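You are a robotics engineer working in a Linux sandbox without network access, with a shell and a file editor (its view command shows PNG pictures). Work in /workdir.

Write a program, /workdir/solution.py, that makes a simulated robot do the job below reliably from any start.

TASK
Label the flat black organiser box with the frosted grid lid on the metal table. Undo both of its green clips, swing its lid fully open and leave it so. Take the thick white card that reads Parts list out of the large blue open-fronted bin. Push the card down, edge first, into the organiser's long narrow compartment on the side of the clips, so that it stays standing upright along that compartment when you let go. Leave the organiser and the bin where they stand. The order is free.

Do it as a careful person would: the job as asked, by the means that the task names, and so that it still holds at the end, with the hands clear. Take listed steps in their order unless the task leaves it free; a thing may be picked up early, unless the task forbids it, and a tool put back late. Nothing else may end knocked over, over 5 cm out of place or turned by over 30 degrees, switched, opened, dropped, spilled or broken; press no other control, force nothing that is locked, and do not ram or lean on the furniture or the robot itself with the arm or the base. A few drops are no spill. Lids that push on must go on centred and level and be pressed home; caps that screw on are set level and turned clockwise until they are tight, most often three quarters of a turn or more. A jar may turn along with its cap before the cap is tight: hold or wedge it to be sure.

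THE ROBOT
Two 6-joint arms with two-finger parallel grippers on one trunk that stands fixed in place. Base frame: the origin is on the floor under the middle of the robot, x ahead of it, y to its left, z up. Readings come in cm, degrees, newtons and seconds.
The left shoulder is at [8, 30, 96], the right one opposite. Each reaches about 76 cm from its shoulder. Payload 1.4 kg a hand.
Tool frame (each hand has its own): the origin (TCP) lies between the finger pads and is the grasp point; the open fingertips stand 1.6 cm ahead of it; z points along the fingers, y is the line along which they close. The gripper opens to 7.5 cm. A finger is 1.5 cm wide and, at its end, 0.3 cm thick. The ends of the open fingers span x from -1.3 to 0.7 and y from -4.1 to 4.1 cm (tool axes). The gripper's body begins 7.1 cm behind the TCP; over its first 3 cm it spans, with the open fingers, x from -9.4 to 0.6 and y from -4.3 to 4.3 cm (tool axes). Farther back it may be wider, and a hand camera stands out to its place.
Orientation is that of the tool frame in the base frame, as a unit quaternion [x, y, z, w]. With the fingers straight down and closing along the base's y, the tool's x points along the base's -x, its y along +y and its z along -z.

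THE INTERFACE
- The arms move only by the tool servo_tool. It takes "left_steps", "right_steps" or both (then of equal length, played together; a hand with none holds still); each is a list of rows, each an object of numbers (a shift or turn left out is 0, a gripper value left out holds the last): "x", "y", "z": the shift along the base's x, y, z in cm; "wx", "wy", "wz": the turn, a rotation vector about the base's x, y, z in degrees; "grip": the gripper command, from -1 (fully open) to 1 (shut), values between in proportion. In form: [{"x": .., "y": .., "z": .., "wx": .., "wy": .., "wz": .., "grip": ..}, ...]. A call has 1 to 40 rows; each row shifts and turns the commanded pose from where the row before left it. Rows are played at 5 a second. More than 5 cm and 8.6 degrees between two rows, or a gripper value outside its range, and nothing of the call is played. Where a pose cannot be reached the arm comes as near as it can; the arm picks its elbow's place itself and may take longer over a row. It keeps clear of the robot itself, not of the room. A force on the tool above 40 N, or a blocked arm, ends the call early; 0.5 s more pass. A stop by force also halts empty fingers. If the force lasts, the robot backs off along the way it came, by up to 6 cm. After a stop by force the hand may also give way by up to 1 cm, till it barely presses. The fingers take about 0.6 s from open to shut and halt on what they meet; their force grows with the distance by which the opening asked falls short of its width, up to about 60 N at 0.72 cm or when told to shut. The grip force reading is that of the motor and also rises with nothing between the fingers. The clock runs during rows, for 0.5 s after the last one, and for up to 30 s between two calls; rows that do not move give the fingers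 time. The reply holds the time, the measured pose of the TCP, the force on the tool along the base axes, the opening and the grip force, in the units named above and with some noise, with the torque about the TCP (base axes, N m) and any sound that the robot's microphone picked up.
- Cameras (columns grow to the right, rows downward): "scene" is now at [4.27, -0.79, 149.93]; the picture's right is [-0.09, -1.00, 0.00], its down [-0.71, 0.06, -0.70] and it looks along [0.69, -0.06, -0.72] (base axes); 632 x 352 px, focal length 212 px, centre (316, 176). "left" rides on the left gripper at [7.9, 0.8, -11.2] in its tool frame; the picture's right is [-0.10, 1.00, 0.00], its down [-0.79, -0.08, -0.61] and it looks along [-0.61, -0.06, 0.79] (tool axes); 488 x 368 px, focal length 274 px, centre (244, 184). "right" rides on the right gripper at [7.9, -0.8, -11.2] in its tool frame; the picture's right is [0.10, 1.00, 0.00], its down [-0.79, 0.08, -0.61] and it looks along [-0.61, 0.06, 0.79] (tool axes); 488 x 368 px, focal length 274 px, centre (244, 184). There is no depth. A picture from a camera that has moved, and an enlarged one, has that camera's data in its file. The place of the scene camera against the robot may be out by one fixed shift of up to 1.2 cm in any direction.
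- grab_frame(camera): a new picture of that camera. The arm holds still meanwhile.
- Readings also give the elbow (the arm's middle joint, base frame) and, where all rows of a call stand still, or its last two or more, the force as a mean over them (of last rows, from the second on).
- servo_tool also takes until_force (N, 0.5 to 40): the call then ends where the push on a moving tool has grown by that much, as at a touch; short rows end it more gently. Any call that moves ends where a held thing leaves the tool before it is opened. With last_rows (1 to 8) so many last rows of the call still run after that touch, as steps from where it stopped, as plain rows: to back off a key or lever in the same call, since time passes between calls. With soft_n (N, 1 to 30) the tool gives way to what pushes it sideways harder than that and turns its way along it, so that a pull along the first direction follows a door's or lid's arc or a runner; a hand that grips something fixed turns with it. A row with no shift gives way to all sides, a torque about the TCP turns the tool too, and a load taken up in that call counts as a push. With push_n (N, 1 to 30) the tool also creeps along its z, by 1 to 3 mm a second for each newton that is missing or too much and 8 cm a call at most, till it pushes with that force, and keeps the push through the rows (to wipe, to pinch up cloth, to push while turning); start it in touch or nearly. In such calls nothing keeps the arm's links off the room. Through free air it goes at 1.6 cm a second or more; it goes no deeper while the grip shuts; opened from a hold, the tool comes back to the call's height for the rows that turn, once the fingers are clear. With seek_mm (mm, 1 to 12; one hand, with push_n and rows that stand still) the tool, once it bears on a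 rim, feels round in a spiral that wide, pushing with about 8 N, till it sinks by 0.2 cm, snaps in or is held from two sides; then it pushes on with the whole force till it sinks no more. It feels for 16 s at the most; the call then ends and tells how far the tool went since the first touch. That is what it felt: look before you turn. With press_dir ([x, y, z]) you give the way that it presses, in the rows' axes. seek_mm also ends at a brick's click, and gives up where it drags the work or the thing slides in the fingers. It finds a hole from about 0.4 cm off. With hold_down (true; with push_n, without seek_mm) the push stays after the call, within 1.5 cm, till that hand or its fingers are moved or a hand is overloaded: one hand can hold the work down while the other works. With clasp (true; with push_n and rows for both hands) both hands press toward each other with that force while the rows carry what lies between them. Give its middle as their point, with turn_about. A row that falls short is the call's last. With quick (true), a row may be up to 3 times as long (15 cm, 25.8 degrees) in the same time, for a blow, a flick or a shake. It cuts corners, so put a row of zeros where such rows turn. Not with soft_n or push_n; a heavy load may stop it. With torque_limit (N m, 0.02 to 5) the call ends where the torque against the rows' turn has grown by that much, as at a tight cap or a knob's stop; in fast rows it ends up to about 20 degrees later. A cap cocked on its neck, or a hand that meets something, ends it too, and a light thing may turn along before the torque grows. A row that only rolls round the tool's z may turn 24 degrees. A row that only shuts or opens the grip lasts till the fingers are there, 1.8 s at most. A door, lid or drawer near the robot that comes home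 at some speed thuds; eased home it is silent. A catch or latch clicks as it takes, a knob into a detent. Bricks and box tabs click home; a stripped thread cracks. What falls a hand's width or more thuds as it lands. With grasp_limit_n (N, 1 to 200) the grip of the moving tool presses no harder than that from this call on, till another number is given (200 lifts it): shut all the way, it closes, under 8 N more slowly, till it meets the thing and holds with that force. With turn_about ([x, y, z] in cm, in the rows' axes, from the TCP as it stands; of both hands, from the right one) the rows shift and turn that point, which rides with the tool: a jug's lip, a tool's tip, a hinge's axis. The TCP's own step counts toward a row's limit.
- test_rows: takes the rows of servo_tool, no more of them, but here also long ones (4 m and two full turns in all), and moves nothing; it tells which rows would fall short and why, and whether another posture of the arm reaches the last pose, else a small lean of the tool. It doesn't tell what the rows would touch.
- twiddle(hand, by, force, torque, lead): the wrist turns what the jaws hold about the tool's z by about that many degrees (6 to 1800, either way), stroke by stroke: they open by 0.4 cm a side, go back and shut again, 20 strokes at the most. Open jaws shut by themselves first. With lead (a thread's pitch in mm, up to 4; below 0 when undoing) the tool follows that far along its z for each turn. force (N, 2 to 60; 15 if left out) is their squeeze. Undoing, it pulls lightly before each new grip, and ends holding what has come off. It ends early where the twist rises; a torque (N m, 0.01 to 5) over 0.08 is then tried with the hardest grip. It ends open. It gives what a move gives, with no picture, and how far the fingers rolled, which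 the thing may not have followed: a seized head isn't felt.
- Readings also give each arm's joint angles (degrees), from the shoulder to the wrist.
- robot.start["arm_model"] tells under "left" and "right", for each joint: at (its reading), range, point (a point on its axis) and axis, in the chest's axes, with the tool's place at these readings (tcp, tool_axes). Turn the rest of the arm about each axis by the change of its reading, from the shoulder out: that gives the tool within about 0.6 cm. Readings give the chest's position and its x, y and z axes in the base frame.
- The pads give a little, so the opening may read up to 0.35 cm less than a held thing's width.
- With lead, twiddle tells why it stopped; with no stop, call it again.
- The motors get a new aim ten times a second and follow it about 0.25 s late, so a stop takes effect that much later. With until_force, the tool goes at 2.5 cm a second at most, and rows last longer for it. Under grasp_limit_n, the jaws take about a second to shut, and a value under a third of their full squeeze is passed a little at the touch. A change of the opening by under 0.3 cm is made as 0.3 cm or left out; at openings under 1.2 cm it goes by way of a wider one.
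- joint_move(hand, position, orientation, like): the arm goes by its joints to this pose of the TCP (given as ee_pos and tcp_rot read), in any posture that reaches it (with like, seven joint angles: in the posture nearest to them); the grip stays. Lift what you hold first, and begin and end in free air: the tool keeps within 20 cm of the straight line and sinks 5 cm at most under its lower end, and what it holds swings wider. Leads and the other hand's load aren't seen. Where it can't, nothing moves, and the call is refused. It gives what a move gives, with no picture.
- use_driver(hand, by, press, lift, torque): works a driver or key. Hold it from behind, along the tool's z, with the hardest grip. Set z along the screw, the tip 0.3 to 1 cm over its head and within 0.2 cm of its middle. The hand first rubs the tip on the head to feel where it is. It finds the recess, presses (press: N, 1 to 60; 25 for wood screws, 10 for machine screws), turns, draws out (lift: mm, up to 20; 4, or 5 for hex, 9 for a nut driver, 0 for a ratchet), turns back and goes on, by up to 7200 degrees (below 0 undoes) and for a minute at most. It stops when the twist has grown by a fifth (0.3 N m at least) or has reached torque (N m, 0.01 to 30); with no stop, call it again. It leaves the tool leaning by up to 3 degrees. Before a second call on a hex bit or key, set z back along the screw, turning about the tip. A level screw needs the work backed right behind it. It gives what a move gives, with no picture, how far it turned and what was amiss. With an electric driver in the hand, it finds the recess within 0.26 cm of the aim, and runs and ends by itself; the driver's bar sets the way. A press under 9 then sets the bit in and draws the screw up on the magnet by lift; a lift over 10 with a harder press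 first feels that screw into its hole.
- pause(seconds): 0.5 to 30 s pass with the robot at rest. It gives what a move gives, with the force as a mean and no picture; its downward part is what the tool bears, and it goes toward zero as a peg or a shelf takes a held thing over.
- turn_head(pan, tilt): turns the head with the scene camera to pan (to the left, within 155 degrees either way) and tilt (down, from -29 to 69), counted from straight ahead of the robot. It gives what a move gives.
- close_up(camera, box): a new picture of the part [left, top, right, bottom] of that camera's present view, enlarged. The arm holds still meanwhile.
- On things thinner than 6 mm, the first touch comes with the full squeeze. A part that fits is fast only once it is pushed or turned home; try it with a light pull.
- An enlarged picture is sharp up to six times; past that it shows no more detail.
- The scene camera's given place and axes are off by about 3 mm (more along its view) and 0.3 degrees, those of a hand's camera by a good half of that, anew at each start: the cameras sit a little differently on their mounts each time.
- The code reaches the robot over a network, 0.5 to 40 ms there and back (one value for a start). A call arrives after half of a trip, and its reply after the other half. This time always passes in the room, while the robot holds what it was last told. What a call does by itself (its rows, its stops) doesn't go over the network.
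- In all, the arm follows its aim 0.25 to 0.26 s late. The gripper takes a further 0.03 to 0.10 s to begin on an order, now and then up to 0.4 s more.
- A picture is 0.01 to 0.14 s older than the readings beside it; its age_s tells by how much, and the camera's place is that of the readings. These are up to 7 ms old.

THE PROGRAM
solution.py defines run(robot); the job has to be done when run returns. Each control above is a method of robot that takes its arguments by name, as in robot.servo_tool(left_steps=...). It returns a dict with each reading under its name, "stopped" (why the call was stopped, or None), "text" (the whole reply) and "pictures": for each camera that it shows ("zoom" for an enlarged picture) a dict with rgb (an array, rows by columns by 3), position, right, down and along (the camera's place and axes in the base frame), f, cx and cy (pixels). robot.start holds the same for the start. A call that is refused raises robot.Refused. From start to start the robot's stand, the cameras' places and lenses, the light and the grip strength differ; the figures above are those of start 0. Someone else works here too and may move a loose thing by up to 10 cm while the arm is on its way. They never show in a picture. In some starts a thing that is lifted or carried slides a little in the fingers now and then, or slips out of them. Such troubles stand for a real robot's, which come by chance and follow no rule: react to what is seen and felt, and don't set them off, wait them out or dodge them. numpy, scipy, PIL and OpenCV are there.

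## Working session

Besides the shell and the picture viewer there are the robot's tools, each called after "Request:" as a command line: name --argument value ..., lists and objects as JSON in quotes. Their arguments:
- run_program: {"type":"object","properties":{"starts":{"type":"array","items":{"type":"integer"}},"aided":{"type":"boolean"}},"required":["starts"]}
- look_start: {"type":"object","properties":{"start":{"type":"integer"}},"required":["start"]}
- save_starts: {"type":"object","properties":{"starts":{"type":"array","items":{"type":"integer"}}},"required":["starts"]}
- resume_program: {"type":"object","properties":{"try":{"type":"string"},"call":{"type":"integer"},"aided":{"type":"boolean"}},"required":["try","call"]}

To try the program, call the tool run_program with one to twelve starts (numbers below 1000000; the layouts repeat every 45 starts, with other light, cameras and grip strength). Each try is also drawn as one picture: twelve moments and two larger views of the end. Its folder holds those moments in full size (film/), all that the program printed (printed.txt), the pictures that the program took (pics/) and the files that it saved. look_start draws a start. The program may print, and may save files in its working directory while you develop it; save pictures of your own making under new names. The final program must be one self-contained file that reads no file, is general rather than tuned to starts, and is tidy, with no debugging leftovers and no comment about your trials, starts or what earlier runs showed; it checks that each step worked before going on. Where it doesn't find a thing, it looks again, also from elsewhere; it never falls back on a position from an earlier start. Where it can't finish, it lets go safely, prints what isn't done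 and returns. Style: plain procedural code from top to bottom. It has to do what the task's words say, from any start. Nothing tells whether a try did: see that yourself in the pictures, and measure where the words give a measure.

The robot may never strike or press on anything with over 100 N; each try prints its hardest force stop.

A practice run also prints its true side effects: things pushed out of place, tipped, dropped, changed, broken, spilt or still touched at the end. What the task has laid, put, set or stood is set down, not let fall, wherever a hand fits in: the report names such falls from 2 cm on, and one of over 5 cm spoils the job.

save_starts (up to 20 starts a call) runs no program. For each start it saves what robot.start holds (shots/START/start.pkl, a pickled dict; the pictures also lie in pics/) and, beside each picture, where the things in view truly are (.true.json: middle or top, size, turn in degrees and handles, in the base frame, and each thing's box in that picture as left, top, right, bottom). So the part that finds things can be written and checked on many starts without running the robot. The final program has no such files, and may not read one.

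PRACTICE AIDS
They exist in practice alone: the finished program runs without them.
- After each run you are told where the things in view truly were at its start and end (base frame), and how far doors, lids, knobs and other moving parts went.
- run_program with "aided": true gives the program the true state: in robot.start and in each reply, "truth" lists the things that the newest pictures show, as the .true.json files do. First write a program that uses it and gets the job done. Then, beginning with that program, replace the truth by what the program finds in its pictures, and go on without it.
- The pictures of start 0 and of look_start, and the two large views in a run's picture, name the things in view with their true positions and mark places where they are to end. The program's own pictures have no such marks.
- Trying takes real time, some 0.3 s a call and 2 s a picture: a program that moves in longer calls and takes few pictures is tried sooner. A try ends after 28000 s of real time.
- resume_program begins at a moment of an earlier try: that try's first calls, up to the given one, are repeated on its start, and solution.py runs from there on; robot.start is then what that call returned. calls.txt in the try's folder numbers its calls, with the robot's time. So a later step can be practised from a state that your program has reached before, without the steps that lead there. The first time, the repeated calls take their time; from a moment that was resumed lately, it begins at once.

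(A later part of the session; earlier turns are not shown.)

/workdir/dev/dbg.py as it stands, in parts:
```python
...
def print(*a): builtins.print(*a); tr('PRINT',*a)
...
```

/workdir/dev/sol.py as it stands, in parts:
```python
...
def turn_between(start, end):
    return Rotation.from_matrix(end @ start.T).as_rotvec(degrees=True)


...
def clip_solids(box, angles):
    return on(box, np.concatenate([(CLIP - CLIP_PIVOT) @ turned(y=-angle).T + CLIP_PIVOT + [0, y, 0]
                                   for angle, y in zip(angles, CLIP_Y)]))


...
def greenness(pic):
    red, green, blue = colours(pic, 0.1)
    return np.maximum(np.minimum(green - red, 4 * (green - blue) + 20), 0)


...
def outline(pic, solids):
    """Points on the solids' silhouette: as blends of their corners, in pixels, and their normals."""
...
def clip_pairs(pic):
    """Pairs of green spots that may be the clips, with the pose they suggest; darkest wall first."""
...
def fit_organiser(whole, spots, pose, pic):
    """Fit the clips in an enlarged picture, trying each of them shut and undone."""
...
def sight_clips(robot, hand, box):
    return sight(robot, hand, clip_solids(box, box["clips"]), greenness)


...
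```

View /workdir/tmp/m.png

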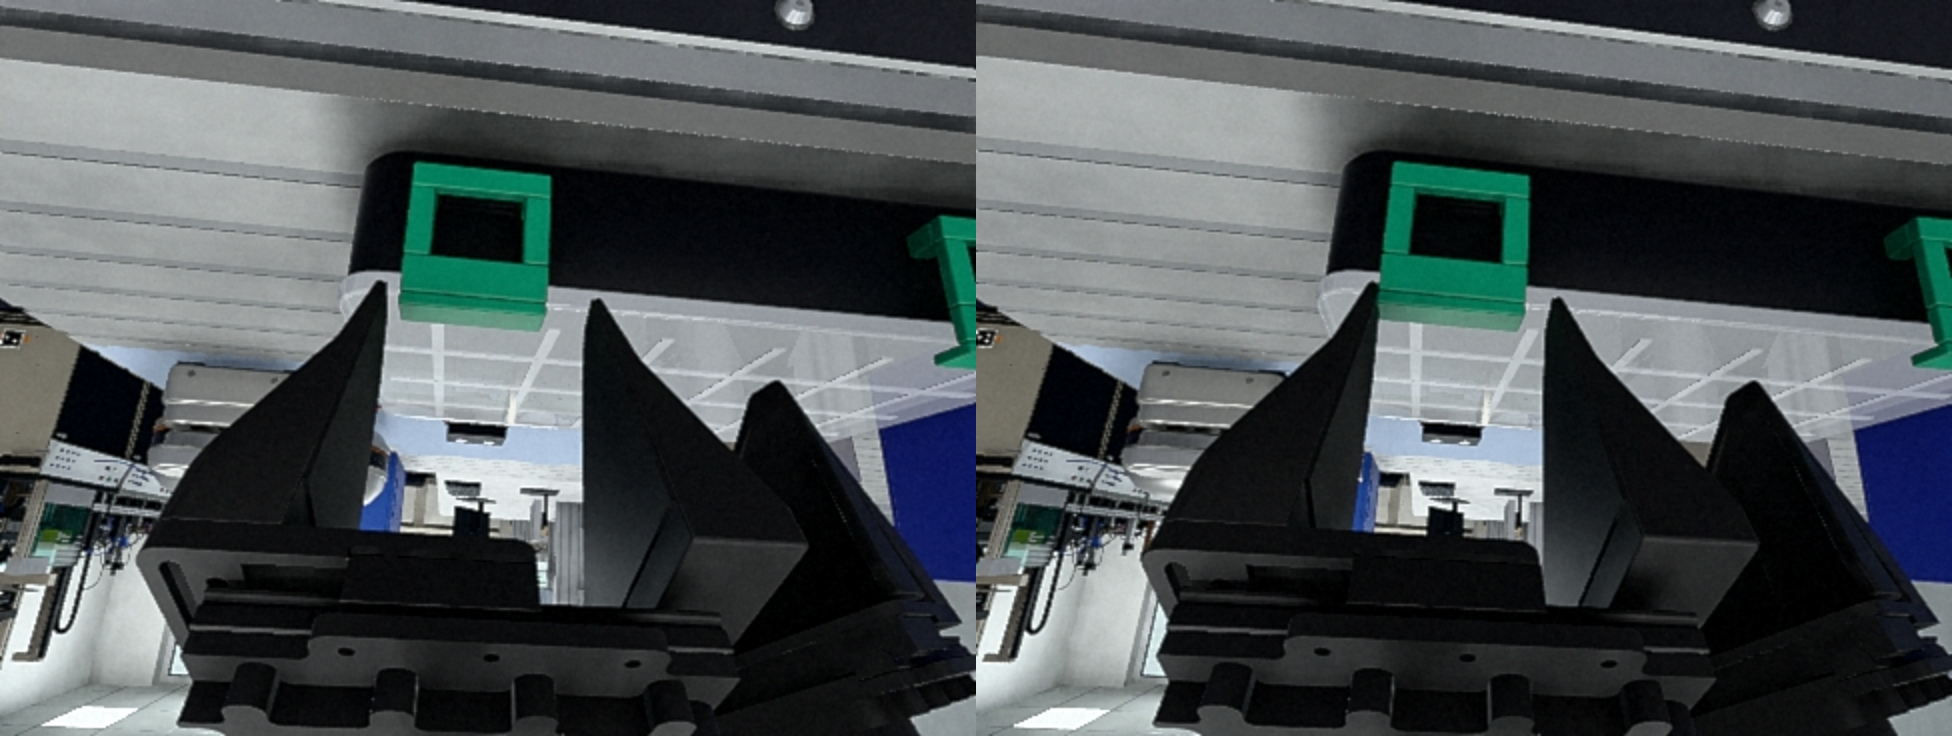

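```bash
cd /workdir; ls runs/058_start98/pics | grep png | head -22 | tr '\n' ' '; cat > dev/t36.py <<'EOF'
import sys,glob,json,importlib.util,numpy as np,cv2
from PIL import Image
spec=importlib.util.spec_from_file_location('sol','/workdir/dev/sol.py'); S=importlib.util.module_from_spec(spec); spec.loader.exec_module(S)
np.set_printoptions(precision=2,suppress=True,linewidth=170)
def load(f):
    j=json.load(open(f[:-4]+'.json')); p={k:(np.array(v) if isinstance(v,list) else v) for k,v in j.items()}
    p['rgb']=np.array(Image.open(f).convert('RGB')); return p
def tcp_of(pic,hand):
    s=1 if hand=='right' else -1
    C=np.array([[0.10*s,1,0],[-0.79,0.08*s,-0.61],[-0.61,0.06*s,0.79]])
    A=np.array([pic['right'],pic['down'],pic['along']]).T@np.linalg.inv(C.T)
    return pic['position']-A@[7.9,-0.8*s,-11.2],A
if __name__=='__main__':
    ims=[];k=0
    for f in sorted(glob.glob(sys.argv[1]+'/pics/*.png'))[3:]:
        cam=f[:-4].split('_')[-1]; pic=load(f)
        if cam=='scene': whole=pic
        elif cam=='zoom':
            spots,pose=S.clip_pairs(whole)[0]; box=S.fit_organiser(whole,spots,pose,pic)
        elif cam=='right':
            k+=1
            if k not in (2,4): continue
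            tcp,A=tcp_of(pic,cam); S.tool=lambda h:(tcp,A); S.picture=lambda r,c:pic
            off,tilt=S.sight_clips(None,cam,box); print(off,S.turn_between(np.eye(3),tilt))
            sol=(S.clip_solids(box,box['clips'])-tcp-off)@tilt+tcp
            im=cv2.resize(pic['rgb'],None,fx=2,fy=2,interpolation=cv2.INTER_CUBIC).copy()
            g=cv2.resize(np.clip(S.greenness(pic)*3,0,255).astype(np.uint8),None,fx=2,fy=2); g=np.dstack([g]*3).copy()
            for p in S.outline(pic,sol)[1]:
                for t in (im,g): cv2.circle(t,tuple(int(v) for v in np.round(p*2+0.5)),1,(255,0,0),-1)
            ims.append(np.hstack([im[120:440,300:],g[120:440,300:]]))
            if k==4: break
    Image.fromarray(np.vstack(ims)).save('tmp/m2.png')
EOF
python3 dev/t36.py runs/058_start98
```

```text
000_left.png 000_right.png 000_scene.png 005_scene.png 006_zoom.png 017_left.png 028_left.png 059_scene.png 060_zoom.png 071_right.png 080_right.png 103_scene.png 104_zoom.png 114_right.png 125_right.png 141_scene.png 142_zoom.png 152_right.png 162_right.png 178_scene.png 179_zoom.png 189_right.png [0.58 0.22 0.69] [ 2.26 -2.54 -1.87]
[0.35 0.13 0.57] [ 3.19 -6.12 -0.28]
```

View /workdir/tmp/m2.png

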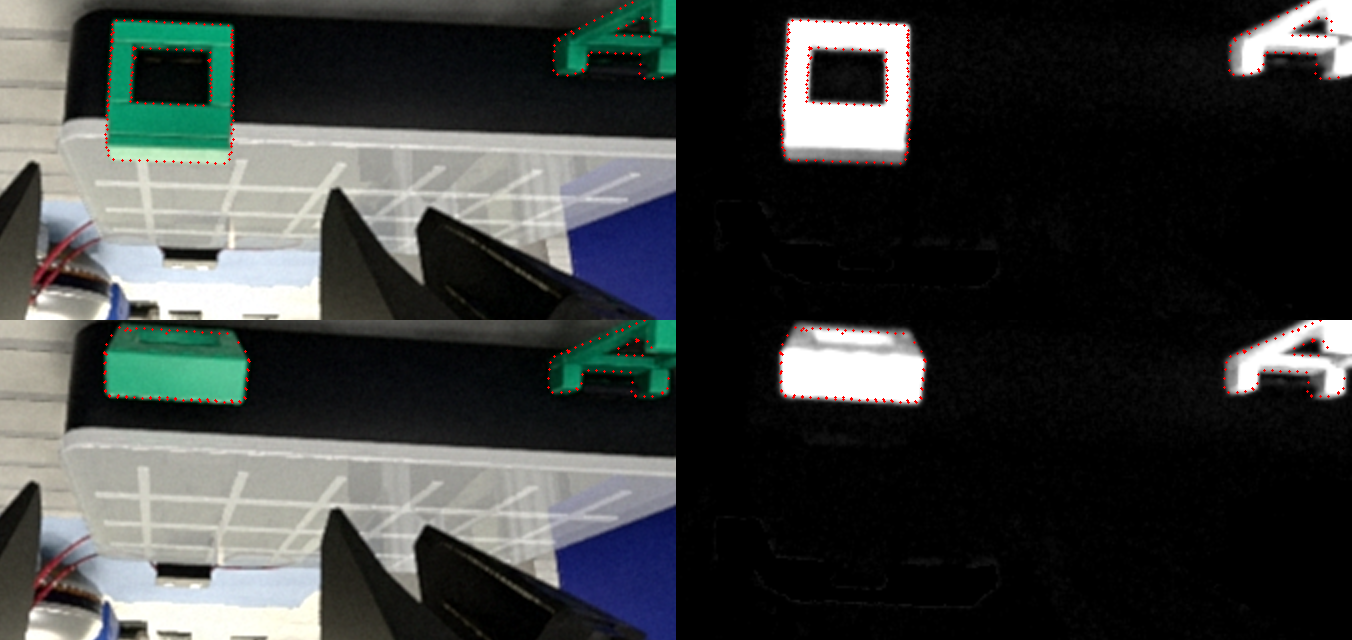

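```bash
cd /workdir; ls; ls dev | head -100; wc -l dev/sol.py dev/sol_055.py; diff dev/sol.py dev/sol_055.py
```

```text
dev
pics
runs
shots
solution.py
start0
tmp
cal.py
cal1.py
cal2.py
cliplast.py
dbg.py
e1.py
e2.py
e3.py
e4.py
e5.py
e6.py
e7.py
force_drop.py
force_fail.py
k2.py
k3.py
k4.py
k5.py
k6.py
k7.py
k8.py
kin.py
last.sh
lib.py
logs.py
mont.py
p1.py
parts.py
probe.py
slides.py
sol.py
sol_021.py
sol_027.py
sol_029.py
sol_044.py
sol_055.py
sum.sh
sumc.sh
t1.py
t10.py
t2.py
t20.py
t21.py
t22.py
t23.py
t3.py
t30.py
t31.py
t32.py
t33.py
t34.py
t35.py
t36.py
t4.py
t5.py
t6.py
t7.py
t8.py
t9.py
vis.py
  793 dev/sol.py
  790 dev/sol_055.py
 1583 total
522,526c522,523
< def swing_clip(robot, hand, box, pivot, first, aim):
<     """Pull the gripped clip from its first angle round to its stop, harder where its catch holds it.
< 
<     The aim is the place that the hand was last sent to.
<     """
---
> def swing_clip(robot, hand, box, pivot, first):
>     """Pull the gripped clip from its first angle round to its stop, harder where its catch holds it."""
530c527
<     aim_axes, force, last = start_axes, 1.5, first
---
>     aim, aim_axes, force, last = start, start_axes, 1.5, first
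535c532
<         if angle > 84 or (angle > 62 and force > 3):
---
>         if angle > 86 or (angle > 62 and force > 4):
538c535
<         goal = min(angle + 8, 80)
---
>         goal = min(angle + 8, 90)
582c579
<         move(robot, hand, top - off, tilt.T @ working, step=0.5)
---
>         move(robot, hand, top - off, tilt.T @ working, passes=2, step=0.5)
584c581
<         swing_clip(robot, hand, box, pivot - off, first, top - off)
---
>         swing_clip(robot, hand, box, pivot - off, first)
```

```bash
cd /workdir; sed -n 1,420p dev/sol.py
```

```text
"""Undo the organiser's clips, swing its lid open and stand the "Parts list" card in it.

Lengths are in cm, angles in degrees. The organiser's own frame has its origin on the
table under its middle, x from the clips toward the hinge and z up.
"""
import itertools

import cv2
import numpy as np
from scipy.ndimage import gaussian_filter1d, map_coordinates
from scipy.optimize import least_squares
from scipy.spatial.transform import Rotation


# ---------------------------------------------------------------- geometry

def turned(x=0, y=0, z=0):
    return Rotation.from_rotvec([x, y, z], degrees=True).as_matrix()


def turn_between(start, end):
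    return Rotation.from_matrix(end @ start.T).as_rotvec(degrees=True)


def pointing(pitch, yaw=0, roll=0):
    """Tool axes with the fingers swung forward from straight down by pitch."""
    return turned(z=yaw) @ turned(y=-pitch) @ np.diag([-1.0, 1, -1]) @ turned(z=roll)


def cuboid(x, y, z):
    return np.array(list(itertools.product(x, y, z)), float)


def on(thing, points):
    """Points of a thing's own frame in the base frame."""
    return np.asarray(points, float) @ thing["axes"].T + thing["origin"]


def upright(x, y, z, yaw):
    return {"origin": np.array([x, y, z]), "axes": turned(z=yaw), "yaw": yaw}


EDGES = [(a, a | bit) for a in range(8) for bit in (1, 2, 4) if not a & bit]
CLIP_Y = (-8, 8)
CLIP_PIVOT = np.array([-7.8, 0, 2.5])
CLIP = np.array([cuboid((-8.95, -8.57), (-2, 2), (2.13, 2.87)),
                 cuboid((-8.95, -8.67), (-2, 2), (5.1, 6.4)),
                 cuboid((-8.95, -7.67), (-2, 2), (6.35, 6.53)),
                 cuboid((-8.95, -8.67), (-2, -1.29), (2.8, 5.2)),
                 cuboid((-8.95, -8.67), (1.29, 2), (2.8, 5.2)),
                 cuboid((-8.7, -7.7), (-2, -1.29), (2.13, 2.87)),
                 cuboid((-8.7, -7.7), (1.29, 2), (2.13, 2.87))])
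LID_PIVOT = np.array([7.4, 0, 5.3])
LID_GRID = np.vstack([np.linspace([x, -10, 0.55], [x, 10, 0.55], 30) for x in (-11.1, -7.4, -3.7)]
                     + [np.linspace([-13, y, 0.55], [-2, y, 0.55], 15) for y in 3.6 * np.arange(-2.5, 3)])
LID_CELLS = cuboid(3.7 * np.arange(-3.5, 0), 3.6 * np.arange(-2, 3), [0.55])
COMPARTMENT_X = -3.7
FLOOR_Z = 0.4
RIM_Z = 5.0
BIN = cuboid((-10.3, 10.3), (-11.55, 7.5), (0, 12.5))[None]

# The card's frame: origin in the middle of its lower edge, the lettered face toward -x.
CARD_EDGES = np.array([cuboid((-0.6, 0.6), (-7.5, 7.5), (16.45, 16.5)),
                       cuboid((-0.6, 0.6), (7.45, 7.5), (8, 16.5))])
LETTERS = np.array([[-0.6, y, z] for y, z in (
    (4.91, 11.48), (1.50, 10.61), (-0.77, 10.92), (-2.76, 10.99), (-5.07, 10.71),
    (3.01, 5.57), (1.55, 5.05), (1.56, 7.14), (-0.63, 5.04), (-2.90, 5.33))])
CARD_GRIP = np.array([0, 2.7, 14.8])
CARD_WEIGHT = 2.0
LIFT = 16


def clip_solids(box, angles):
    return on(box, np.concatenate([(CLIP - CLIP_PIVOT) @ turned(y=-angle).T + CLIP_PIVOT + [0, y, 0]
                                   for angle, y in zip(angles, CLIP_Y)]))


def on_lid(angle, points):
    """Points given from the hinge of the shut lid, in the organiser's frame."""
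    return np.asarray(points, float) @ turned(y=angle).T + LID_PIVOT


# ---------------------------------------------------------------- arms

SIDE = {"left": 1, "right": -1}
JOINT_STIFFNESS = np.array([80, 80, 80, 80, 10, 10, 10.0])
MOST_GIVE = 6.5
readings = {}


def tool(hand):
    return (np.array(readings[hand + "_ee_pos"]),
            Rotation.from_quat(readings[hand + "_tcp_rot"]).as_matrix())


def play(robot, hand, rows, **options):
    readings.update(robot.servo_tool(**{hand + "_steps": rows}, **options))
    if readings["stopped"]:
        raise RuntimeError(f"the {hand} hand was stopped: {readings['stopped']}")


def shift(robot, hand, by, turn=(0, 0, 0), step=3.0):
    count = int(max(np.linalg.norm(by) / step, np.linalg.norm(turn) / 7)) + 1
    row = dict(zip(("x", "y", "z", "wx", "wy", "wz"), (np.r_[by, turn] / count).tolist()))
    for first in range(0, count, 40):
        play(robot, hand, [row] * min(40, count - first))


def move(robot, hand, position, axes, passes=1, step=3.0):
    """Go to a pose; further passes take out what the soft joints leave of the error."""
    for _ in range(passes):
        now, now_axes = tool(hand)
        shift(robot, hand, position - now, turn_between(now_axes, axes), step)


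def grip(robot, hand, gap, force=200):
    play(robot, hand, [{"grip": 1 - gap / 3.75}], grasp_limit_n=force)


def posture(model, angles):
    """The tool's place and axes at these joint angles, and each joint's axis and a point on it."""
    turn, offset, axes, points = np.eye(3), np.zeros(3), [], []
    for axis, point, rest, angle in zip(np.array(model["axis"]), np.array(model["point"]), model["at"], angles):
        axes.append(turn @ axis)
        points.append(turn @ point + offset)
        joint = turned(*axis * (angle - rest))
        offset, turn = offset + turn @ (point - joint @ point), turn @ joint
    return turn @ model["tcp"] + offset, turn @ np.transpose(model["tool_axes"]), axes, points


def give_for(robot, hand, force):
    """Shift and turn of the command that make the soft arm push with this force at its tips.

    The push is cut down where the arm would lag so far that it counts as blocked.
    """
    model, angles = robot.start["arm_model"][hand], readings[hand + "_joint angles"]
    position, axes, joint_axes, joint_points = posture(model, angles)
    levers = np.cross(joint_axes, position + 1.6 * axes[:, 2] - joint_points)
    bend = levers @ force / 100 / JOINT_STIFFNESS
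    bend *= min(1, MOST_GIVE / np.linalg.norm(bend @ levers))
    bent, bent_axes, _, _ = posture(model, angles + np.degrees(bend))
    return bent - position, turn_between(axes, bent_axes)


def touch_down(robot, hand):
    """Lower the hand in short steps till it no longer follows them."""
    shift(robot, hand, [0, 0, -1.5], step=0.5)
    for height in tool(hand)[0][2] - 0.7 * np.arange(1, 12):
        shift(robot, hand, [0, 0, -0.7], step=0.4)
        if tool(hand)[0][2] > height + 0.5:
            return
    raise RuntimeError(f"the {hand} hand touches nothing")


def pitch_to_reach(hand, position, least):
    """The farther from its shoulder a hand works, the flatter it has to point."""
    distance = np.hypot(position[0] - 8, position[1] - 30 * SIDE[hand])
    return float(np.clip(2.4 * (distance - 39), least, 65))


def park(robot, hand):
    home = np.array([27, 38 * SIDE[hand], 104.0])
    position, axes = tool(hand)
    if np.linalg.norm(position - home) < 3:
        return
    if position[0] > 33 and abs(position[1]) < 28:
        move(robot, hand, np.array([31, position[1], max(position[2], 102)]), axes)
    move(robot, hand, home, pointing(45))


# ---------------------------------------------------------------- pictures

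def picture(robot, camera):
    return robot.grab_frame(camera=camera)["pictures"][camera]


def scene_views(robot):
    """Scene pictures from one head pose after the other, for as long as more are wanted."""
    for pan, tilt in ((0, 50), (25, 55), (-25, 55), (0, 35)):
        if np.abs(np.subtract(readings["head pan, tilt"], (pan, tilt))).max() > 2:
            readings.update(robot.turn_head(pan=pan, tilt=tilt))
        yield picture(robot, "scene")


def close_up(robot, whole, points):
    """An enlarged scene picture that holds these points."""
    pixels = project(whole, points).reshape(-1, 2)
    size = np.array(whole["rgb"].shape[1::-1])
    half = size * np.clip((np.ptp(pixels, axis=0) / size).max(), 1 / 6, 1) / 2
    middle = np.clip((pixels.min(0) + pixels.max(0)) / 2, half, size - half)
    box = np.r_[middle - half, middle + half].round().astype(int).tolist()
    return robot.close_up(camera="scene", box=box)["pictures"]["zoom"]


def project(pic, points):
    seen = (points - pic["position"]) @ np.array([pic["right"], pic["down"], pic["along"]]).T
    return pic["f"] * seen[..., :2] / np.maximum(seen[..., 2:], 1) + [pic["cx"] - 0.5, pic["cy"] - 0.5]


def ray(pic, pixel):
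    across = (np.asarray(pixel) + 0.5 - [pic["cx"], pic["cy"]]) / pic["f"]
    return across @ np.array([pic["right"], pic["down"]]) + pic["along"]


def sample(image, pixels, order=1):
    return map_coordinates(image, [pixels[..., 1], pixels[..., 0]], order=order, mode="nearest")


def draw(pic, solids):
    mask = np.zeros(pic["rgb"].shape[:2], np.uint8)
    for corners in project(pic, solids):
        cv2.fillConvexPoly(mask, cv2.convexHull(np.round(corners * 16).astype(np.int32)), 1, shift=4)
    return mask


def colours(pic, blur=0.8):
    return cv2.split(cv2.GaussianBlur(pic["rgb"].astype(np.float32), (0, 0), blur))


def greenness(pic):
    red, green, blue = colours(pic, 0.1)
    return np.maximum(np.minimum(green - red, 4 * (green - blue) + 20), 0)


def green_mask(pic):
    red, green, blue = colours(pic)
    return ((green > 1.6 * red + 15) & (green > 1.05 * blue)).astype(np.uint8)


def blue_mask(pic):
    red, green, blue = colours(pic)
    return (blue > 1.7 * np.maximum(red, green) + 6).astype(np.uint8)


def blueness(pic):
    red, green, blue = colours(pic, 0.1)
    return 150 * np.maximum(blue - np.maximum(red, green), 0) / (blue + 20)


def whiteness(pic):
    return pic["rgb"].min(2).astype(np.float32)


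def white_in_bin(pic):
    """Whiteness inside the outline of the largest blue patch."""
    contours, _ = cv2.findContours(blue_mask(pic), cv2.RETR_EXTERNAL, cv2.CHAIN_APPROX_SIMPLE)
    inside = np.zeros(pic["rgb"].shape[:2], np.uint8)
    if contours:
        cv2.fillConvexPoly(inside, cv2.convexHull(max(contours, key=cv2.contourArea)), 1)
    return whiteness(pic) * cv2.erode(inside, np.ones((5, 5)))


def patches(mask, least, most=np.inf):
    """Middles of a mask's patches of this size, the largest first."""
    _, _, stats, middles = cv2.connectedComponentsWithStats(mask.astype(np.uint8))
    areas = stats[:, cv2.CC_STAT_AREA]
    return middles[[i for i in np.argsort(-areas) if i and least < areas[i] < most]]


def outline(pic, solids):
    """Points on the solids' silhouette: as blends of their corners, in pixels, and their normals."""
    corners = project(pic, solids).reshape(-1, 2)
    blends, normals = [np.zeros((0, len(corners)))], [np.zeros((0, 2))]
    for first, (a, b) in itertools.product(range(0, len(corners), 8), EDGES):
        along = corners[first + b] - corners[first + a]
        count = int(min(np.linalg.norm(along), 400) / 4)
        if count:
            blend = np.zeros((count, len(corners)))
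            blend[:, first + a] = (np.arange(count) + 0.5) / count
            blend[:, first + b] = 1 - blend[:, first + a]
            blends.append(blend)
            normals.append(np.tile([along[1], -along[0]] / np.linalg.norm(along), (count, 1)))
    blends, normals, mask = np.vstack(blends), np.vstack(normals), draw(pic, solids)
    pixels = project(pic, blends @ solids.reshape(-1, 3))
    outward = sample(mask, pixels - 1.6 * normals, 0).astype(int) - sample(mask, pixels + 1.6 * normals, 0)
    keep = (outward != 0) & (pixels > 3).all(1) & (pixels < np.array(mask.shape[::-1]) - 4).all(1)
    return blends[keep], pixels[keep], (normals * outward[:, None])[keep]


def fit(pic, image, model, guess, spread, start=None, reaches=(20, 14, 10, 7, 5, 3, 3)):
    """Tune a model's figures till its silhouette lies where the image falls off.

    Gives the figures and the share of the silhouette that found its edge.
    """
    figures = np.array(guess if start is None else start, float)
    prior = 1 / np.square(spread)
    for reach in reaches:
        blends, pixels, normals = outline(pic, model(figures))
        if len(pixels) < 20:
            return figures, 0.0
        offsets = np.arange(-reach, reach + 0.1, 0.25)
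        profiles = sample(image, pixels[:, None] + offsets[:, None] * normals[:, None])
        fall = -4 * gaussian_filter1d(profiles, 3, axis=1, order=1, mode="nearest")
        edges = pixels + offsets[np.argmax(fall * np.exp(-0.5 * (offsets / reach) ** 2), 1), None] * normals
        found = fall.max(1) > 4

        def misfit(values):
            return ((project(pic, blends @ model(values).reshape(-1, 3)) - edges) * normals).sum(1)[found]

        for _ in range(3):
            errors = misfit(figures)
            slopes = np.array([misfit(figures + nudge) - errors for nudge in 0.01 * np.eye(len(figures))]) / 0.01
            weighted = slopes * 0.25 / (1 + (4 * errors / reach) ** 2)
            figures -= np.linalg.solve(weighted @ slopes.T + np.diag(prior),
                                       weighted @ errors + prior * (figures - guess))
    return figures, (abs(misfit(figures)) < 1.2).sum() / len(pixels)


def contrast(pic, image, solids):
    """How much brighter the image is on the solids than round about them."""
    shape = draw(pic, solids)
    ring = cv2.dilate(shape, np.ones((15, 15), np.uint8)) - shape
    return cv2.mean(image, shape)[0] - cv2.mean(image, ring)[0] if ring.any() else 0


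def best_shift(pic, image, solids, reach, step):
    """The shift across the view at which the solids have the most contrast."""
    steps = np.arange(-reach, reach + step / 2, step)
    shifts = np.array(list(itertools.product(steps, steps))) @ [pic["right"], pic["down"]]
    return max(shifts, key=lambda by: contrast(pic, image, solids + by))


def overlap(pic, mask, solids):
    """How well the solids cover the mask round about them, from 0 to 1."""
    shape = draw(pic, solids)
    near = cv2.dilate(shape, np.ones((31, 31), np.uint8))
    return (shape & mask).sum() / max((shape | mask & near).sum(), 1)


# ---------------------------------------------------------------- finding things

def clip_pairs(pic):
    """Pairs of green spots that may be the clips, with the pose they suggest; darkest wall first."""
    pairs = []
    for spots in itertools.permutations(patches(cv2.dilate(green_mask(pic), np.ones((3, 3))), 25, 900), 2):
        right, left = [-way / way[2] for way in ray(pic, spots)]
        apart = left - right
        yaw = np.degrees(np.arctan2(-apart[0], apart[1]))
        middle = pic["position"] + (left + right) / 2 * np.ptp(CLIP_Y) / np.linalg.norm(apart)
        if abs(yaw) < 60 and 25 < middle[0] < 75 and abs(middle[1]) < 50 and 65 < middle[2] < 110:
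            pose = np.r_[middle - turned(z=yaw) @ [-9.2, 0, 3.8], yaw]
            wall = on(upright(*pose), np.linspace([-7.4, -5, 3], [-7.4, 5, 3], 11))
            pairs.append((np.median(sample(pic["rgb"].max(2), project(pic, wall))), spots, pose))
    return [pair[1:] for pair in sorted(pairs, key=lambda pair: pair[0])[:2]]


def fit_organiser(whole, spots, pose, pic):
    """Fit the clips in an enlarged picture, trying each of them shut and undone."""
    def model(figures):
        return clip_solids(upright(*figures[:4]), figures[4:])

    def off_the_spots(trial, angles):
        return (project(whole, model(np.r_[trial, angles]).reshape(2, -1, 3).mean(1)) - spots).ravel()

    mask, image, results = green_mask(pic), greenness(pic), []
    for angles in itertools.product((0, 72), repeat=2):
        guess = np.r_[least_squares(off_the_spots, pose, args=(angles,)).x, angles]
        guess[:3] += best_shift(pic, image, model(guess), 1.5, 0.3)
        figures, _ = fit(pic, image, model, guess, [3, 3, 3, 10, 10, 10], reaches=(10, 10, 7, 7, 5, 5, 3, 3))
        results.append((overlap(pic, mask, model(figures)), figures))
    score, figures = max(results, key=lambda result: result[0])
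    return {**upright(*figures[:4]), "clips": figures[4:], "view": pic} if score > 0.6 else None


def see_organiser(robot, whole):
    """The organiser as the scene camera shows it now, or None."""
    for spots, pose in clip_pairs(whole):
        surroundings = on(upright(*pose), cuboid((-12, 8), (-14, 14), (0, 27)))
        box = fit_organiser(whole, spots, pose, close_up(robot, whole, surroundings))
        if box:
            return box
    return None


def find_organiser(robot):
    """Take the hands out of the view, the nearer one first, and look for the organiser."""
    for hand in sorted(SIDE, key=lambda name: tool(name)[0][0]):
        park(robot, hand)
    for whole in scene_views(robot):
        box = see_organiser(robot, whole)
        if box:
            return box
    raise RuntimeError("the organiser was not found")


def lid_angle(box):
    """The opening at which the picture's thin bright lines lie on the lid's grid and not in its cells."""
    pic = box["view"]
    lines = cv2.morphologyEx(cv2.GaussianBlur(whiteness(pic), (0, 0), 1), cv2.MORPH_TOPHAT, np.ones((11, 11)))
    lines = cv2.GaussianBlur(np.minimum(lines, 25), (0, 0), 1.5)

    def brightness(angle, points):
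        return sample(lines, project(pic, on(box, on_lid(angle, points)))).mean()

    return max(range(112), key=lambda angle: brightness(angle, LID_GRID) - brightness(angle, LID_CELLS))


def fit_card_in_bin(pic, bin_):
    """Search the bin for the card's white top and near edge, then fit them."""
    line = np.vstack([np.linspace([0, -4, 16.5], [0, 7.5, 16.5], 20), np.linspace([0, 7.5, 16], [0, 7.5, 9], 10)])
    feet = on(bin_, cuboid(np.arange(-6, 6.1, 0.5), np.arange(-13, 11, 0.4), [FLOOR_Z]))[:, None]
    white, trials = cv2.GaussianBlur(white_in_bin(pic), (0, 0), 2), []
    for yaw in range(45, 136, 5):
        middle, left, right = [sample(white, project(pic, feet + (line + [x, 0, 0]) @ turned(z=yaw).T)).mean(1)
                               for x in (0, 1.3, -1.3)]
        scores = middle - 0.6 * left - 0.3 * right
        trials.append((scores.max(), np.r_[feet[scores.argmax(), 0], yaw, 0]))
    score, guess = max(trials, key=lambda trial: trial[0])

    def card(figures):
        return {**upright(*figures[:4]), "axes": turned(z=figures[3]) @ turned(y=figures[4])}

    figures, share = fit(pic, whiteness(pic), lambda figures: on(card(figures), CARD_EDGES), guess,
                         [2, 2, 0.02, 8, 8], reaches=(8, 8, 6, 5, 3, 3))
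    return card(figures) if score > 50 and share > 0.4 else None


def see_bin(robot, whole, table):
    """The large blue bin on a table of this height, or None."""
    for way in ray(whole, patches(blue_mask(whole), 800)):
```

```bash
cd /workdir; sed -n 420,793p dev/sol.py
```

```text
    for way in ray(whole, patches(blue_mask(whole), 800)):
        middle = whole["position"] + way * (table + 6 - whole["position"][2]) / way[2]
        if not (way[2] < 0 and 30 < middle[0] < 80 and abs(middle[1]) < 60):
            continue
        pic = close_up(robot, whole, middle + cuboid((-13, 13), (-16, 16), (-6, 10)))
        fits = [fit(pic, blueness(pic), lambda figures: on(upright(*figures), BIN), np.r_[middle[:2], table, yaw],
                    [5, 5, 0.02, 15], reaches=(40, 30, 20, 14, 10, 7, 5, 3)) for yaw in (-20, 0, 20)]
        figures, share = max(fits, key=lambda result: result[1])
        if share > 0.4:
            return {**upright(*figures), "view": pic}
    return None


def find_bin_and_card(robot, table):
    for whole in scene_views(robot):
        bin_ = see_bin(robot, whole, table)
        card = bin_ and fit_card_in_bin(bin_["view"], bin_)
        if card:
            return bin_, card
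    raise RuntimeError("no card was found standing in the bin")


def read_card(pic, expected):
    """The card's pose from the middles of its printed letters, or None if they are not seen."""
    grey = np.mean(colours(pic, 0.6), axis=0)
    paper = cv2.morphologyEx(grey, cv2.MORPH_CLOSE, np.ones((19, 19)))
    spots = patches((grey < 0.55 * paper) & (paper > 70), 10, 1500)
    middle = LETTERS.mean(0)
    spots = spots[np.linalg.norm(spots - project(pic, on(expected, middle)), axis=1) < 0.2 * pic["f"]]
    if len(spots) < 7:
        return None

    def card(change):
        axes = expected["axes"] @ turned(*change[3:])
        return {"origin": on(expected, middle) + change[:3] - axes @ middle, "axes": axes}

    def pair_up(pixels):
        distances = np.linalg.norm(pixels[..., None, :] - spots, axis=-1)
        return spots[distances.argmin(-1)], distances.min(-1)

    trials = []
    for droop, lean in itertools.product(range(-32, 33, 4), (-12, -6, 0, 6, 12)):
        pixels = project(pic, on(card(np.r_[0, 0, 0, droop, lean, 0]), LETTERS))
        matches, distances = pair_up(pixels + (spots - pixels[[3, 8], None]).reshape(-1, 1, 2))
        costs = np.minimum(distances, 12).sum(1)
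        trials.append((costs.min(), matches[costs.argmin()], distances[costs.argmin()]))
    _, matches, distances = min(trials, key=lambda trial: trial[0])
    change = np.zeros(6)
    for limit in (12, 4, 1.5):
        good = distances < limit
        if good.sum() < 7:
            return None
        change = least_squares(lambda trial: (project(pic, on(card(trial), LETTERS)) - matches)[good].ravel(),
                               change, loss="soft_l1", f_scale=0.5).x
        matches, distances = pair_up(project(pic, on(card(change), LETTERS)))
    return card(change)


def sight(robot, hand, solids, image_of):
    """Compare solids that the scene camera placed with the hand camera's view of them.

    Gives the shift and turn by which the hand truly lies off its readings.
    """
    pic, tcp = picture(robot, hand), tool(hand)[0]
    image = image_of(pic)

    def model(error):
        return (solids - tcp - error[:3]) @ turned(*error[3:]) + tcp

    starts = [np.r_[-depth - best_shift(pic, image, solids + depth, 3.6, 0.6), 0, 0, 0]
              for depth in np.outer((0, -1.5, 1.5, -3, 3), pic["along"])]
    error, share = max((fit(pic, image, model, np.zeros(6), [1.5, 1.5, 1.5, 4, 4, 4], start) for start in starts),
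                       key=lambda result: result[1])
    if share < 0.45 or np.linalg.norm(error[:3]) > 4 or np.linalg.norm(error[3:]) > 12:
        raise RuntimeError(f"the {hand} hand does not see its work where it was")
    return error[:3], turned(*error[3:])


def sight_clips(robot, hand, box):
    return sight(robot, hand, clip_solids(box, box["clips"]), greenness)


def confirm_card(robot, card):
    """Make sure that the left hand's camera shows the card's white edge where it was."""
    pic, edges = picture(robot, "left"), on(card, CARD_EDGES)
    image = white_in_bin(pic)
    if contrast(pic, image, edges + best_shift(pic, image, edges, 2.4, 0.3)) < 40:
        raise RuntimeError("the card is no longer where it was")


# ---------------------------------------------------------------- the clips

def grip_clip(robot, hand):
    """Hold the clip lightly, so that it can turn in the fingers; a short squeeze centres a hand that sticks."""
    grip(robot, hand, 0, force=12)
    if readings[hand + "_finger_gap"] > 4.2:
        grip(robot, hand, 0, force=24)
        grip(robot, hand, 0, force=12)
    if not 3.4 < readings[hand + "_finger_gap"] < 4.5:
        raise RuntimeError("the fingers missed the clip")


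def swing_clip(robot, hand, box, pivot, first, aim):
    """Pull the gripped clip from its first angle round to its stop, harder where its catch holds it.

    The aim is the place that the hand was last sent to.
    """
    start, start_axes = tool(hand)
    arm = np.array([-0.85, 0, 3.75])
    held = start_axes.T @ (pivot + box["axes"] @ turned(y=-first) @ arm - start)
    aim_axes, force, last = start_axes, 1.5, first
    for _ in range(30):
        position, axes = tool(hand)
        now = box["axes"].T @ (position + axes @ held - pivot)
        angle = np.degrees(np.arctan2(-now[0], now[2]) - np.arctan2(-arm[0], arm[2]))
        if angle > 84 or (angle > 62 and force > 3):
            break
        force, last = (min(force + 1, 14) if angle - last < 4 else 2), angle
        goal = min(angle + 8, 80)
        pull = box["axes"] @ turned(y=-angle - 12 if angle > 25 else 5) @ [-force, 0, 0]
        give, give_turn = give_for(robot, hand, pull)
        axes = turned(*box["axes"][:, 1] * -0.3 * (goal - first)) @ start_axes
        position = pivot + box["axes"] @ turned(y=-goal) @ arm - axes @ held + give
        axes = turned(*give_turn) @ axes
        shift(robot, hand, position - aim, turn_between(aim_axes, axes), step=0.6)
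        aim, aim_axes = position, axes
    position, axes = tool(hand)
    shift(robot, hand, position - aim, turn_between(aim_axes, axes))


def clips_undone(box):
    return min(box["clips"]) > 67


def undo_clip(robot, box):
    """One hand holds the light box down by its lid while the other takes a shut clip by its sides."""
    first, y = min(zip(box["clips"], CLIP_Y))
    side = np.sign(y)
    hand, holder = ("left", "right") if side > 0 else ("right", "left")
    rest = on(box, [-3, -3.5 * side, 6.1])
    holding = pointing(pitch_to_reach(holder, rest, 22), box["yaw"] + 35 * side)
    rest = rest - holding @ [0.3, 0, 1.6]
    pivot = on(box, CLIP_PIVOT + [0, y, 0])
    top = pivot + box["axes"] @ turned(y=-first) @ [-0.5, 0, 3.55]
    working = pointing(pitch_to_reach(hand, top, 35), box["yaw"])
    top = top - 1.6 * working[:, 2]

    grip(robot, holder, 0)
    move(robot, holder, on(box, [-16, -8 * side, 16]), holding)
    move(robot, holder, rest + [0, 0, 5], holding, passes=2)
    grip(robot, hand, 7.5)
    move(robot, hand, on(box, [-18, 1.5 * y, 14]), working)
    move(robot, hand, on(box, [-12.5, y, 9]), working, passes=2)
    sight_clips(robot, hand, box)

    touch_down(robot, holder)
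    press, press_turn = give_for(robot, holder, [0, 0, -12])
    try:
        shift(robot, holder, press, press_turn, step=0.5)
        off, tilt = sight_clips(robot, hand, box)
        grip(robot, hand, 5.6)
        move(robot, hand, top - off - 1.5 * working[:, 2], tilt.T @ working, passes=2)
        move(robot, hand, top - off, tilt.T @ working, step=0.5)
        grip_clip(robot, hand)
        swing_clip(robot, hand, box, pivot - off, first, top - off)
    finally:
        grip(robot, hand, 5.6)
        shift(robot, hand, box["axes"] @ [-3, 0, 5])
        shift(robot, holder, -press, -press_turn, step=1)
        shift(robot, holder, [0, 0, 5])


# ---------------------------------------------------------------- the lid

def lid_open(box):
    return lid_angle(box) > 101


def swing_lid(robot, box):
    """Lift the lid's lip on the lower of two open fingers and carry it round to its stop."""
    angle = lid_angle(box)
    axes = pointing(75, box["yaw"], -90)
    finger = axes @ [-0.3, 3.75, 1.6]
    grip(robot, "right", 7.5)
    move(robot, "right", on(box, [-18, -2, 12]), pointing(60, box["yaw"], -60))
    off, tilt = np.zeros(3), np.eye(3)

    def finger_to(point, passes=1, step=1.0):
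        move(robot, "right", on(box, point) - finger - off, tilt.T @ axes, passes, step)

    for x, y in ((-14.5, -4), (-11.5, -3)):
        finger_to([x, y, 3.8], passes=2, step=2)
        off, tilt = sight_clips(robot, "right", box)
    try:
        if angle < 15:
            finger_to([-9.2, -2, 4.1], passes=2)
            finger_to([-7.5, -2, 3.9], passes=2, step=0.5)
            shift(robot, "right", box["axes"] @ [0.3, 0, 3.6], step=0.5)
        else:
            finger_to(on_lid(max(angle - 20, 7), [-19, -2, -0.3]))
        for goal in np.linspace(max(angle - 20, 10), 107, 9):
            finger_to(on_lid(goal, [-13.3, -2, -0.3]))
    finally:
        shift(robot, "right", box["axes"] @ [-3, 0, 0.5], step=0.5)
        shift(robot, "right", box["axes"] @ [-10, 0, 0])


# ---------------------------------------------------------------- the card

def holds_card():
    return 0.9 < readings["left_finger_gap"] < 1.35


def grip_card(robot, bin_, card):
    """Grip the card by its faces near its upper corner; gives its pose in the hand."""
    axes = card["axes"] @ pointing(80, -90)
    hold = on(card, CARD_GRIP)
    back = card["axes"][:, 1]
    grip(robot, "left", 7.5)
    move(robot, "left", hold + 15 * back + [0, 0, 8], pointing(40, card["yaw"] - 90))
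    move(robot, "left", hold + 10 * back + [0, 0, 7], pointing(40, card["yaw"] - 90), passes=2)
    confirm_card(robot, card)
    move(robot, "left", hold + 8 * back + [0, 0, 1], axes, passes=2)
    off, tilt = sight(robot, "left", on(bin_, BIN), blueness)
    grip(robot, "left", 5.5)
    move(robot, "left", hold - off, tilt.T @ axes, passes=2, step=1.5)
    grip(robot, "left", 0)
    if not holds_card():
        let_go(robot)
        raise RuntimeError("the fingers do not hold the card alone")
    position, axes = tool("left")
    return {"origin": axes.T @ (card["origin"] - off - position), "axes": axes.T @ card["axes"]}


def open_gently(robot):
    for gap in (1.8, 2.6, 7.5):
        if readings["left_finger_gap"] < gap - 0.3:
            grip(robot, "left", gap)


def let_go(robot):
    open_gently(robot)
    axes = tool("left")[1]
    shift(robot, "left", [0, 0, 8] - 2 * axes[:, 2], -10 * axes[:, 1], step=1.5)


def stance(box, card):
    """The card's foot, and its droop, lean and twist, in the organiser's frame."""
    return (box["axes"].T @ (card["origin"] - box["origin"]),
            box["axes"].T @ turn_between(box["axes"], card["axes"]))


def over_compartment(box, held):
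    """The hand's pose that holds the card above the rim, tipped in its own plane to keep the elbow bent."""
    axes = box["axes"] @ turned(x=-10) @ held["axes"].T
    return on(box, [COMPARTMENT_X + 0.5, -1.5, RIM_Z + 3.5]) - axes @ held["origin"], axes


def in_compartment(box, held):
    """The hand's pose that holds the card plumb, a little above the compartment's floor."""
    axes = box["axes"] @ held["axes"].T
    return on(box, [COMPARTMENT_X + 0.5, -0.5, FLOOR_Z + 1.5]) - axes @ held["origin"], axes


def way_to_organiser(box, held):
    """The hand's poses: straight up out of the bin, level across its wall, and down to over the compartment."""
    position, axes = tool("left")
    goal, goal_axes = over_compartment(box, held)
    halfway = np.r_[(position + goal)[:2] / 2, position[2] + LIFT]
    return [(position + [0, 0, 4], axes), (position + [0, 0, LIFT], axes),
            (halfway, turned(*turn_between(axes, goal_axes) / 2) @ axes), (goal, goal_axes)]


def see_held_card(robot, held):
    """Measure the organiser and the card in one picture; gives them and the card's pose in the hand."""
    position, axes = tool("left")
    for whole in scene_views(robot):
        box = see_organiser(robot, whole)
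        card = box and read_card(box["view"], {"origin": position + axes @ held["origin"],
                                               "axes": axes @ held["axes"]})
        if card:
            return box, card, {"origin": axes.T @ (card["origin"] - position), "axes": axes.T @ card["axes"]}
    raise RuntimeError("the card is not seen over the organiser")


def push_card_home(robot, held, depth):
    """Push the card to the floor and open the fingers; if it does not stand, take it up again."""
    press, press_turn = give_for(robot, "left", [0, 0, -CARD_WEIGHT])
    shift(robot, "left", press - [0, 0, depth], press_turn, step=0.3)
    box, card, _ = see_held_card(robot, held)
    foot, (_, lean, _) = stance(box, card)
    if abs(lean) < 2.2 and foot[2] < FLOOR_Z + 0.5:
        open_gently(robot)
        robot.pause(seconds=1)
        if stands(*see_held_card(robot, held)[:2]):
            return True
        grip(robot, "left", 0)
    shift(robot, "left", [0, 0, depth] - press, -press_turn, step=0.5)
    return False


def stand_card(robot, held):
    """Lower the card into the compartment, plumb it, push it to the floor and let go once it stands."""
    for _ in range(10):
        box, card, held = see_held_card(robot, held)
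        foot, (droop, lean, twist) = stance(box, card)
        aside = abs(foot[0] - COMPARTMENT_X)
        if foot[2] > RIM_Z - 1 and (aside > 2.5 or abs(foot[1]) > 4.5 or abs(twist) > 7):
            move(robot, "left", *over_compartment(box, held), passes=2, step=1.5)
        elif foot[2] > RIM_Z - 1 or aside > 1.4 or abs(lean) > 1.2 or abs(droop) > 2 or abs(twist) > 4:
            move(robot, "left", *in_compartment(box, held), passes=2, step=1)
        elif push_card_home(robot, held, foot[2] - FLOOR_Z):
            return
    raise RuntimeError("the card would not stand")


def stands(box, card):
    foot, (droop, lean, twist) = stance(box, card)
    return (abs(foot[0] - COMPARTMENT_X) < 2.5 and abs(foot[1]) < 4.5 and foot[2] < FLOOR_Z + 1
            and max(abs(droop), abs(lean)) < 4 and abs(twist) < 12)


def card_stands(box):
    card = read_card(box["view"], {"origin": on(box, [COMPARTMENT_X, 0, FLOOR_Z]), "axes": box["axes"]})
    return card is not None and stands(box, card)


def move_card(robot, box):
    """Take the card from the bin to the organiser; if that fails with it in the hand, put it back."""
    held = grip_card(robot, *find_bin_and_card(robot, box["origin"][2]))
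    passed, way = [tool("left")], way_to_organiser(box, held)
    try:
        sag, sag_turn = give_for(robot, "left", [0, 0, CARD_WEIGHT])
        shift(robot, "left", sag + [0, 0, 2], sag_turn, step=0.7)
        for pose in way:
            move(robot, "left", *pose, step=1.5)
            passed.append(pose)
        stand_card(robot, held)
    except (RuntimeError, robot.Refused):
        for pose in reversed(passed if holds_card() else []):
            move(robot, "left", *pose, passes=2, step=1.5)
        raise
    finally:
        let_go(robot)


# ---------------------------------------------------------------- the job

def work_until(robot, done, step, tries):
    """Look, do a step and look again, until it is seen to be done."""
    for tries_left in range(tries, -1, -1):
        try:
            box = find_organiser(robot)
            if done(box):
                return
            if tries_left:
                step(robot, box)
        except (RuntimeError, robot.Refused) as trouble:
            print("Looking again:", trouble)
    raise RuntimeError("no tries are left")


def run(robot):
    readings.update(robot.start)
    to_do = ["undo the clips", "open the lid", "stand the card in the organiser"]
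    try:
        work_until(robot, clips_undone, undo_clip, tries=7)
        to_do.pop(0)
        work_until(robot, lid_open, swing_lid, tries=4)
        to_do.pop(0)
        work_until(robot, card_stands, move_card, tries=5)
        print("The clips are undone, the lid is open and the card stands in the organiser.")
    except RuntimeError as trouble:
        print(f"Not done: {', '.join(to_do)} ({trouble}).")
```

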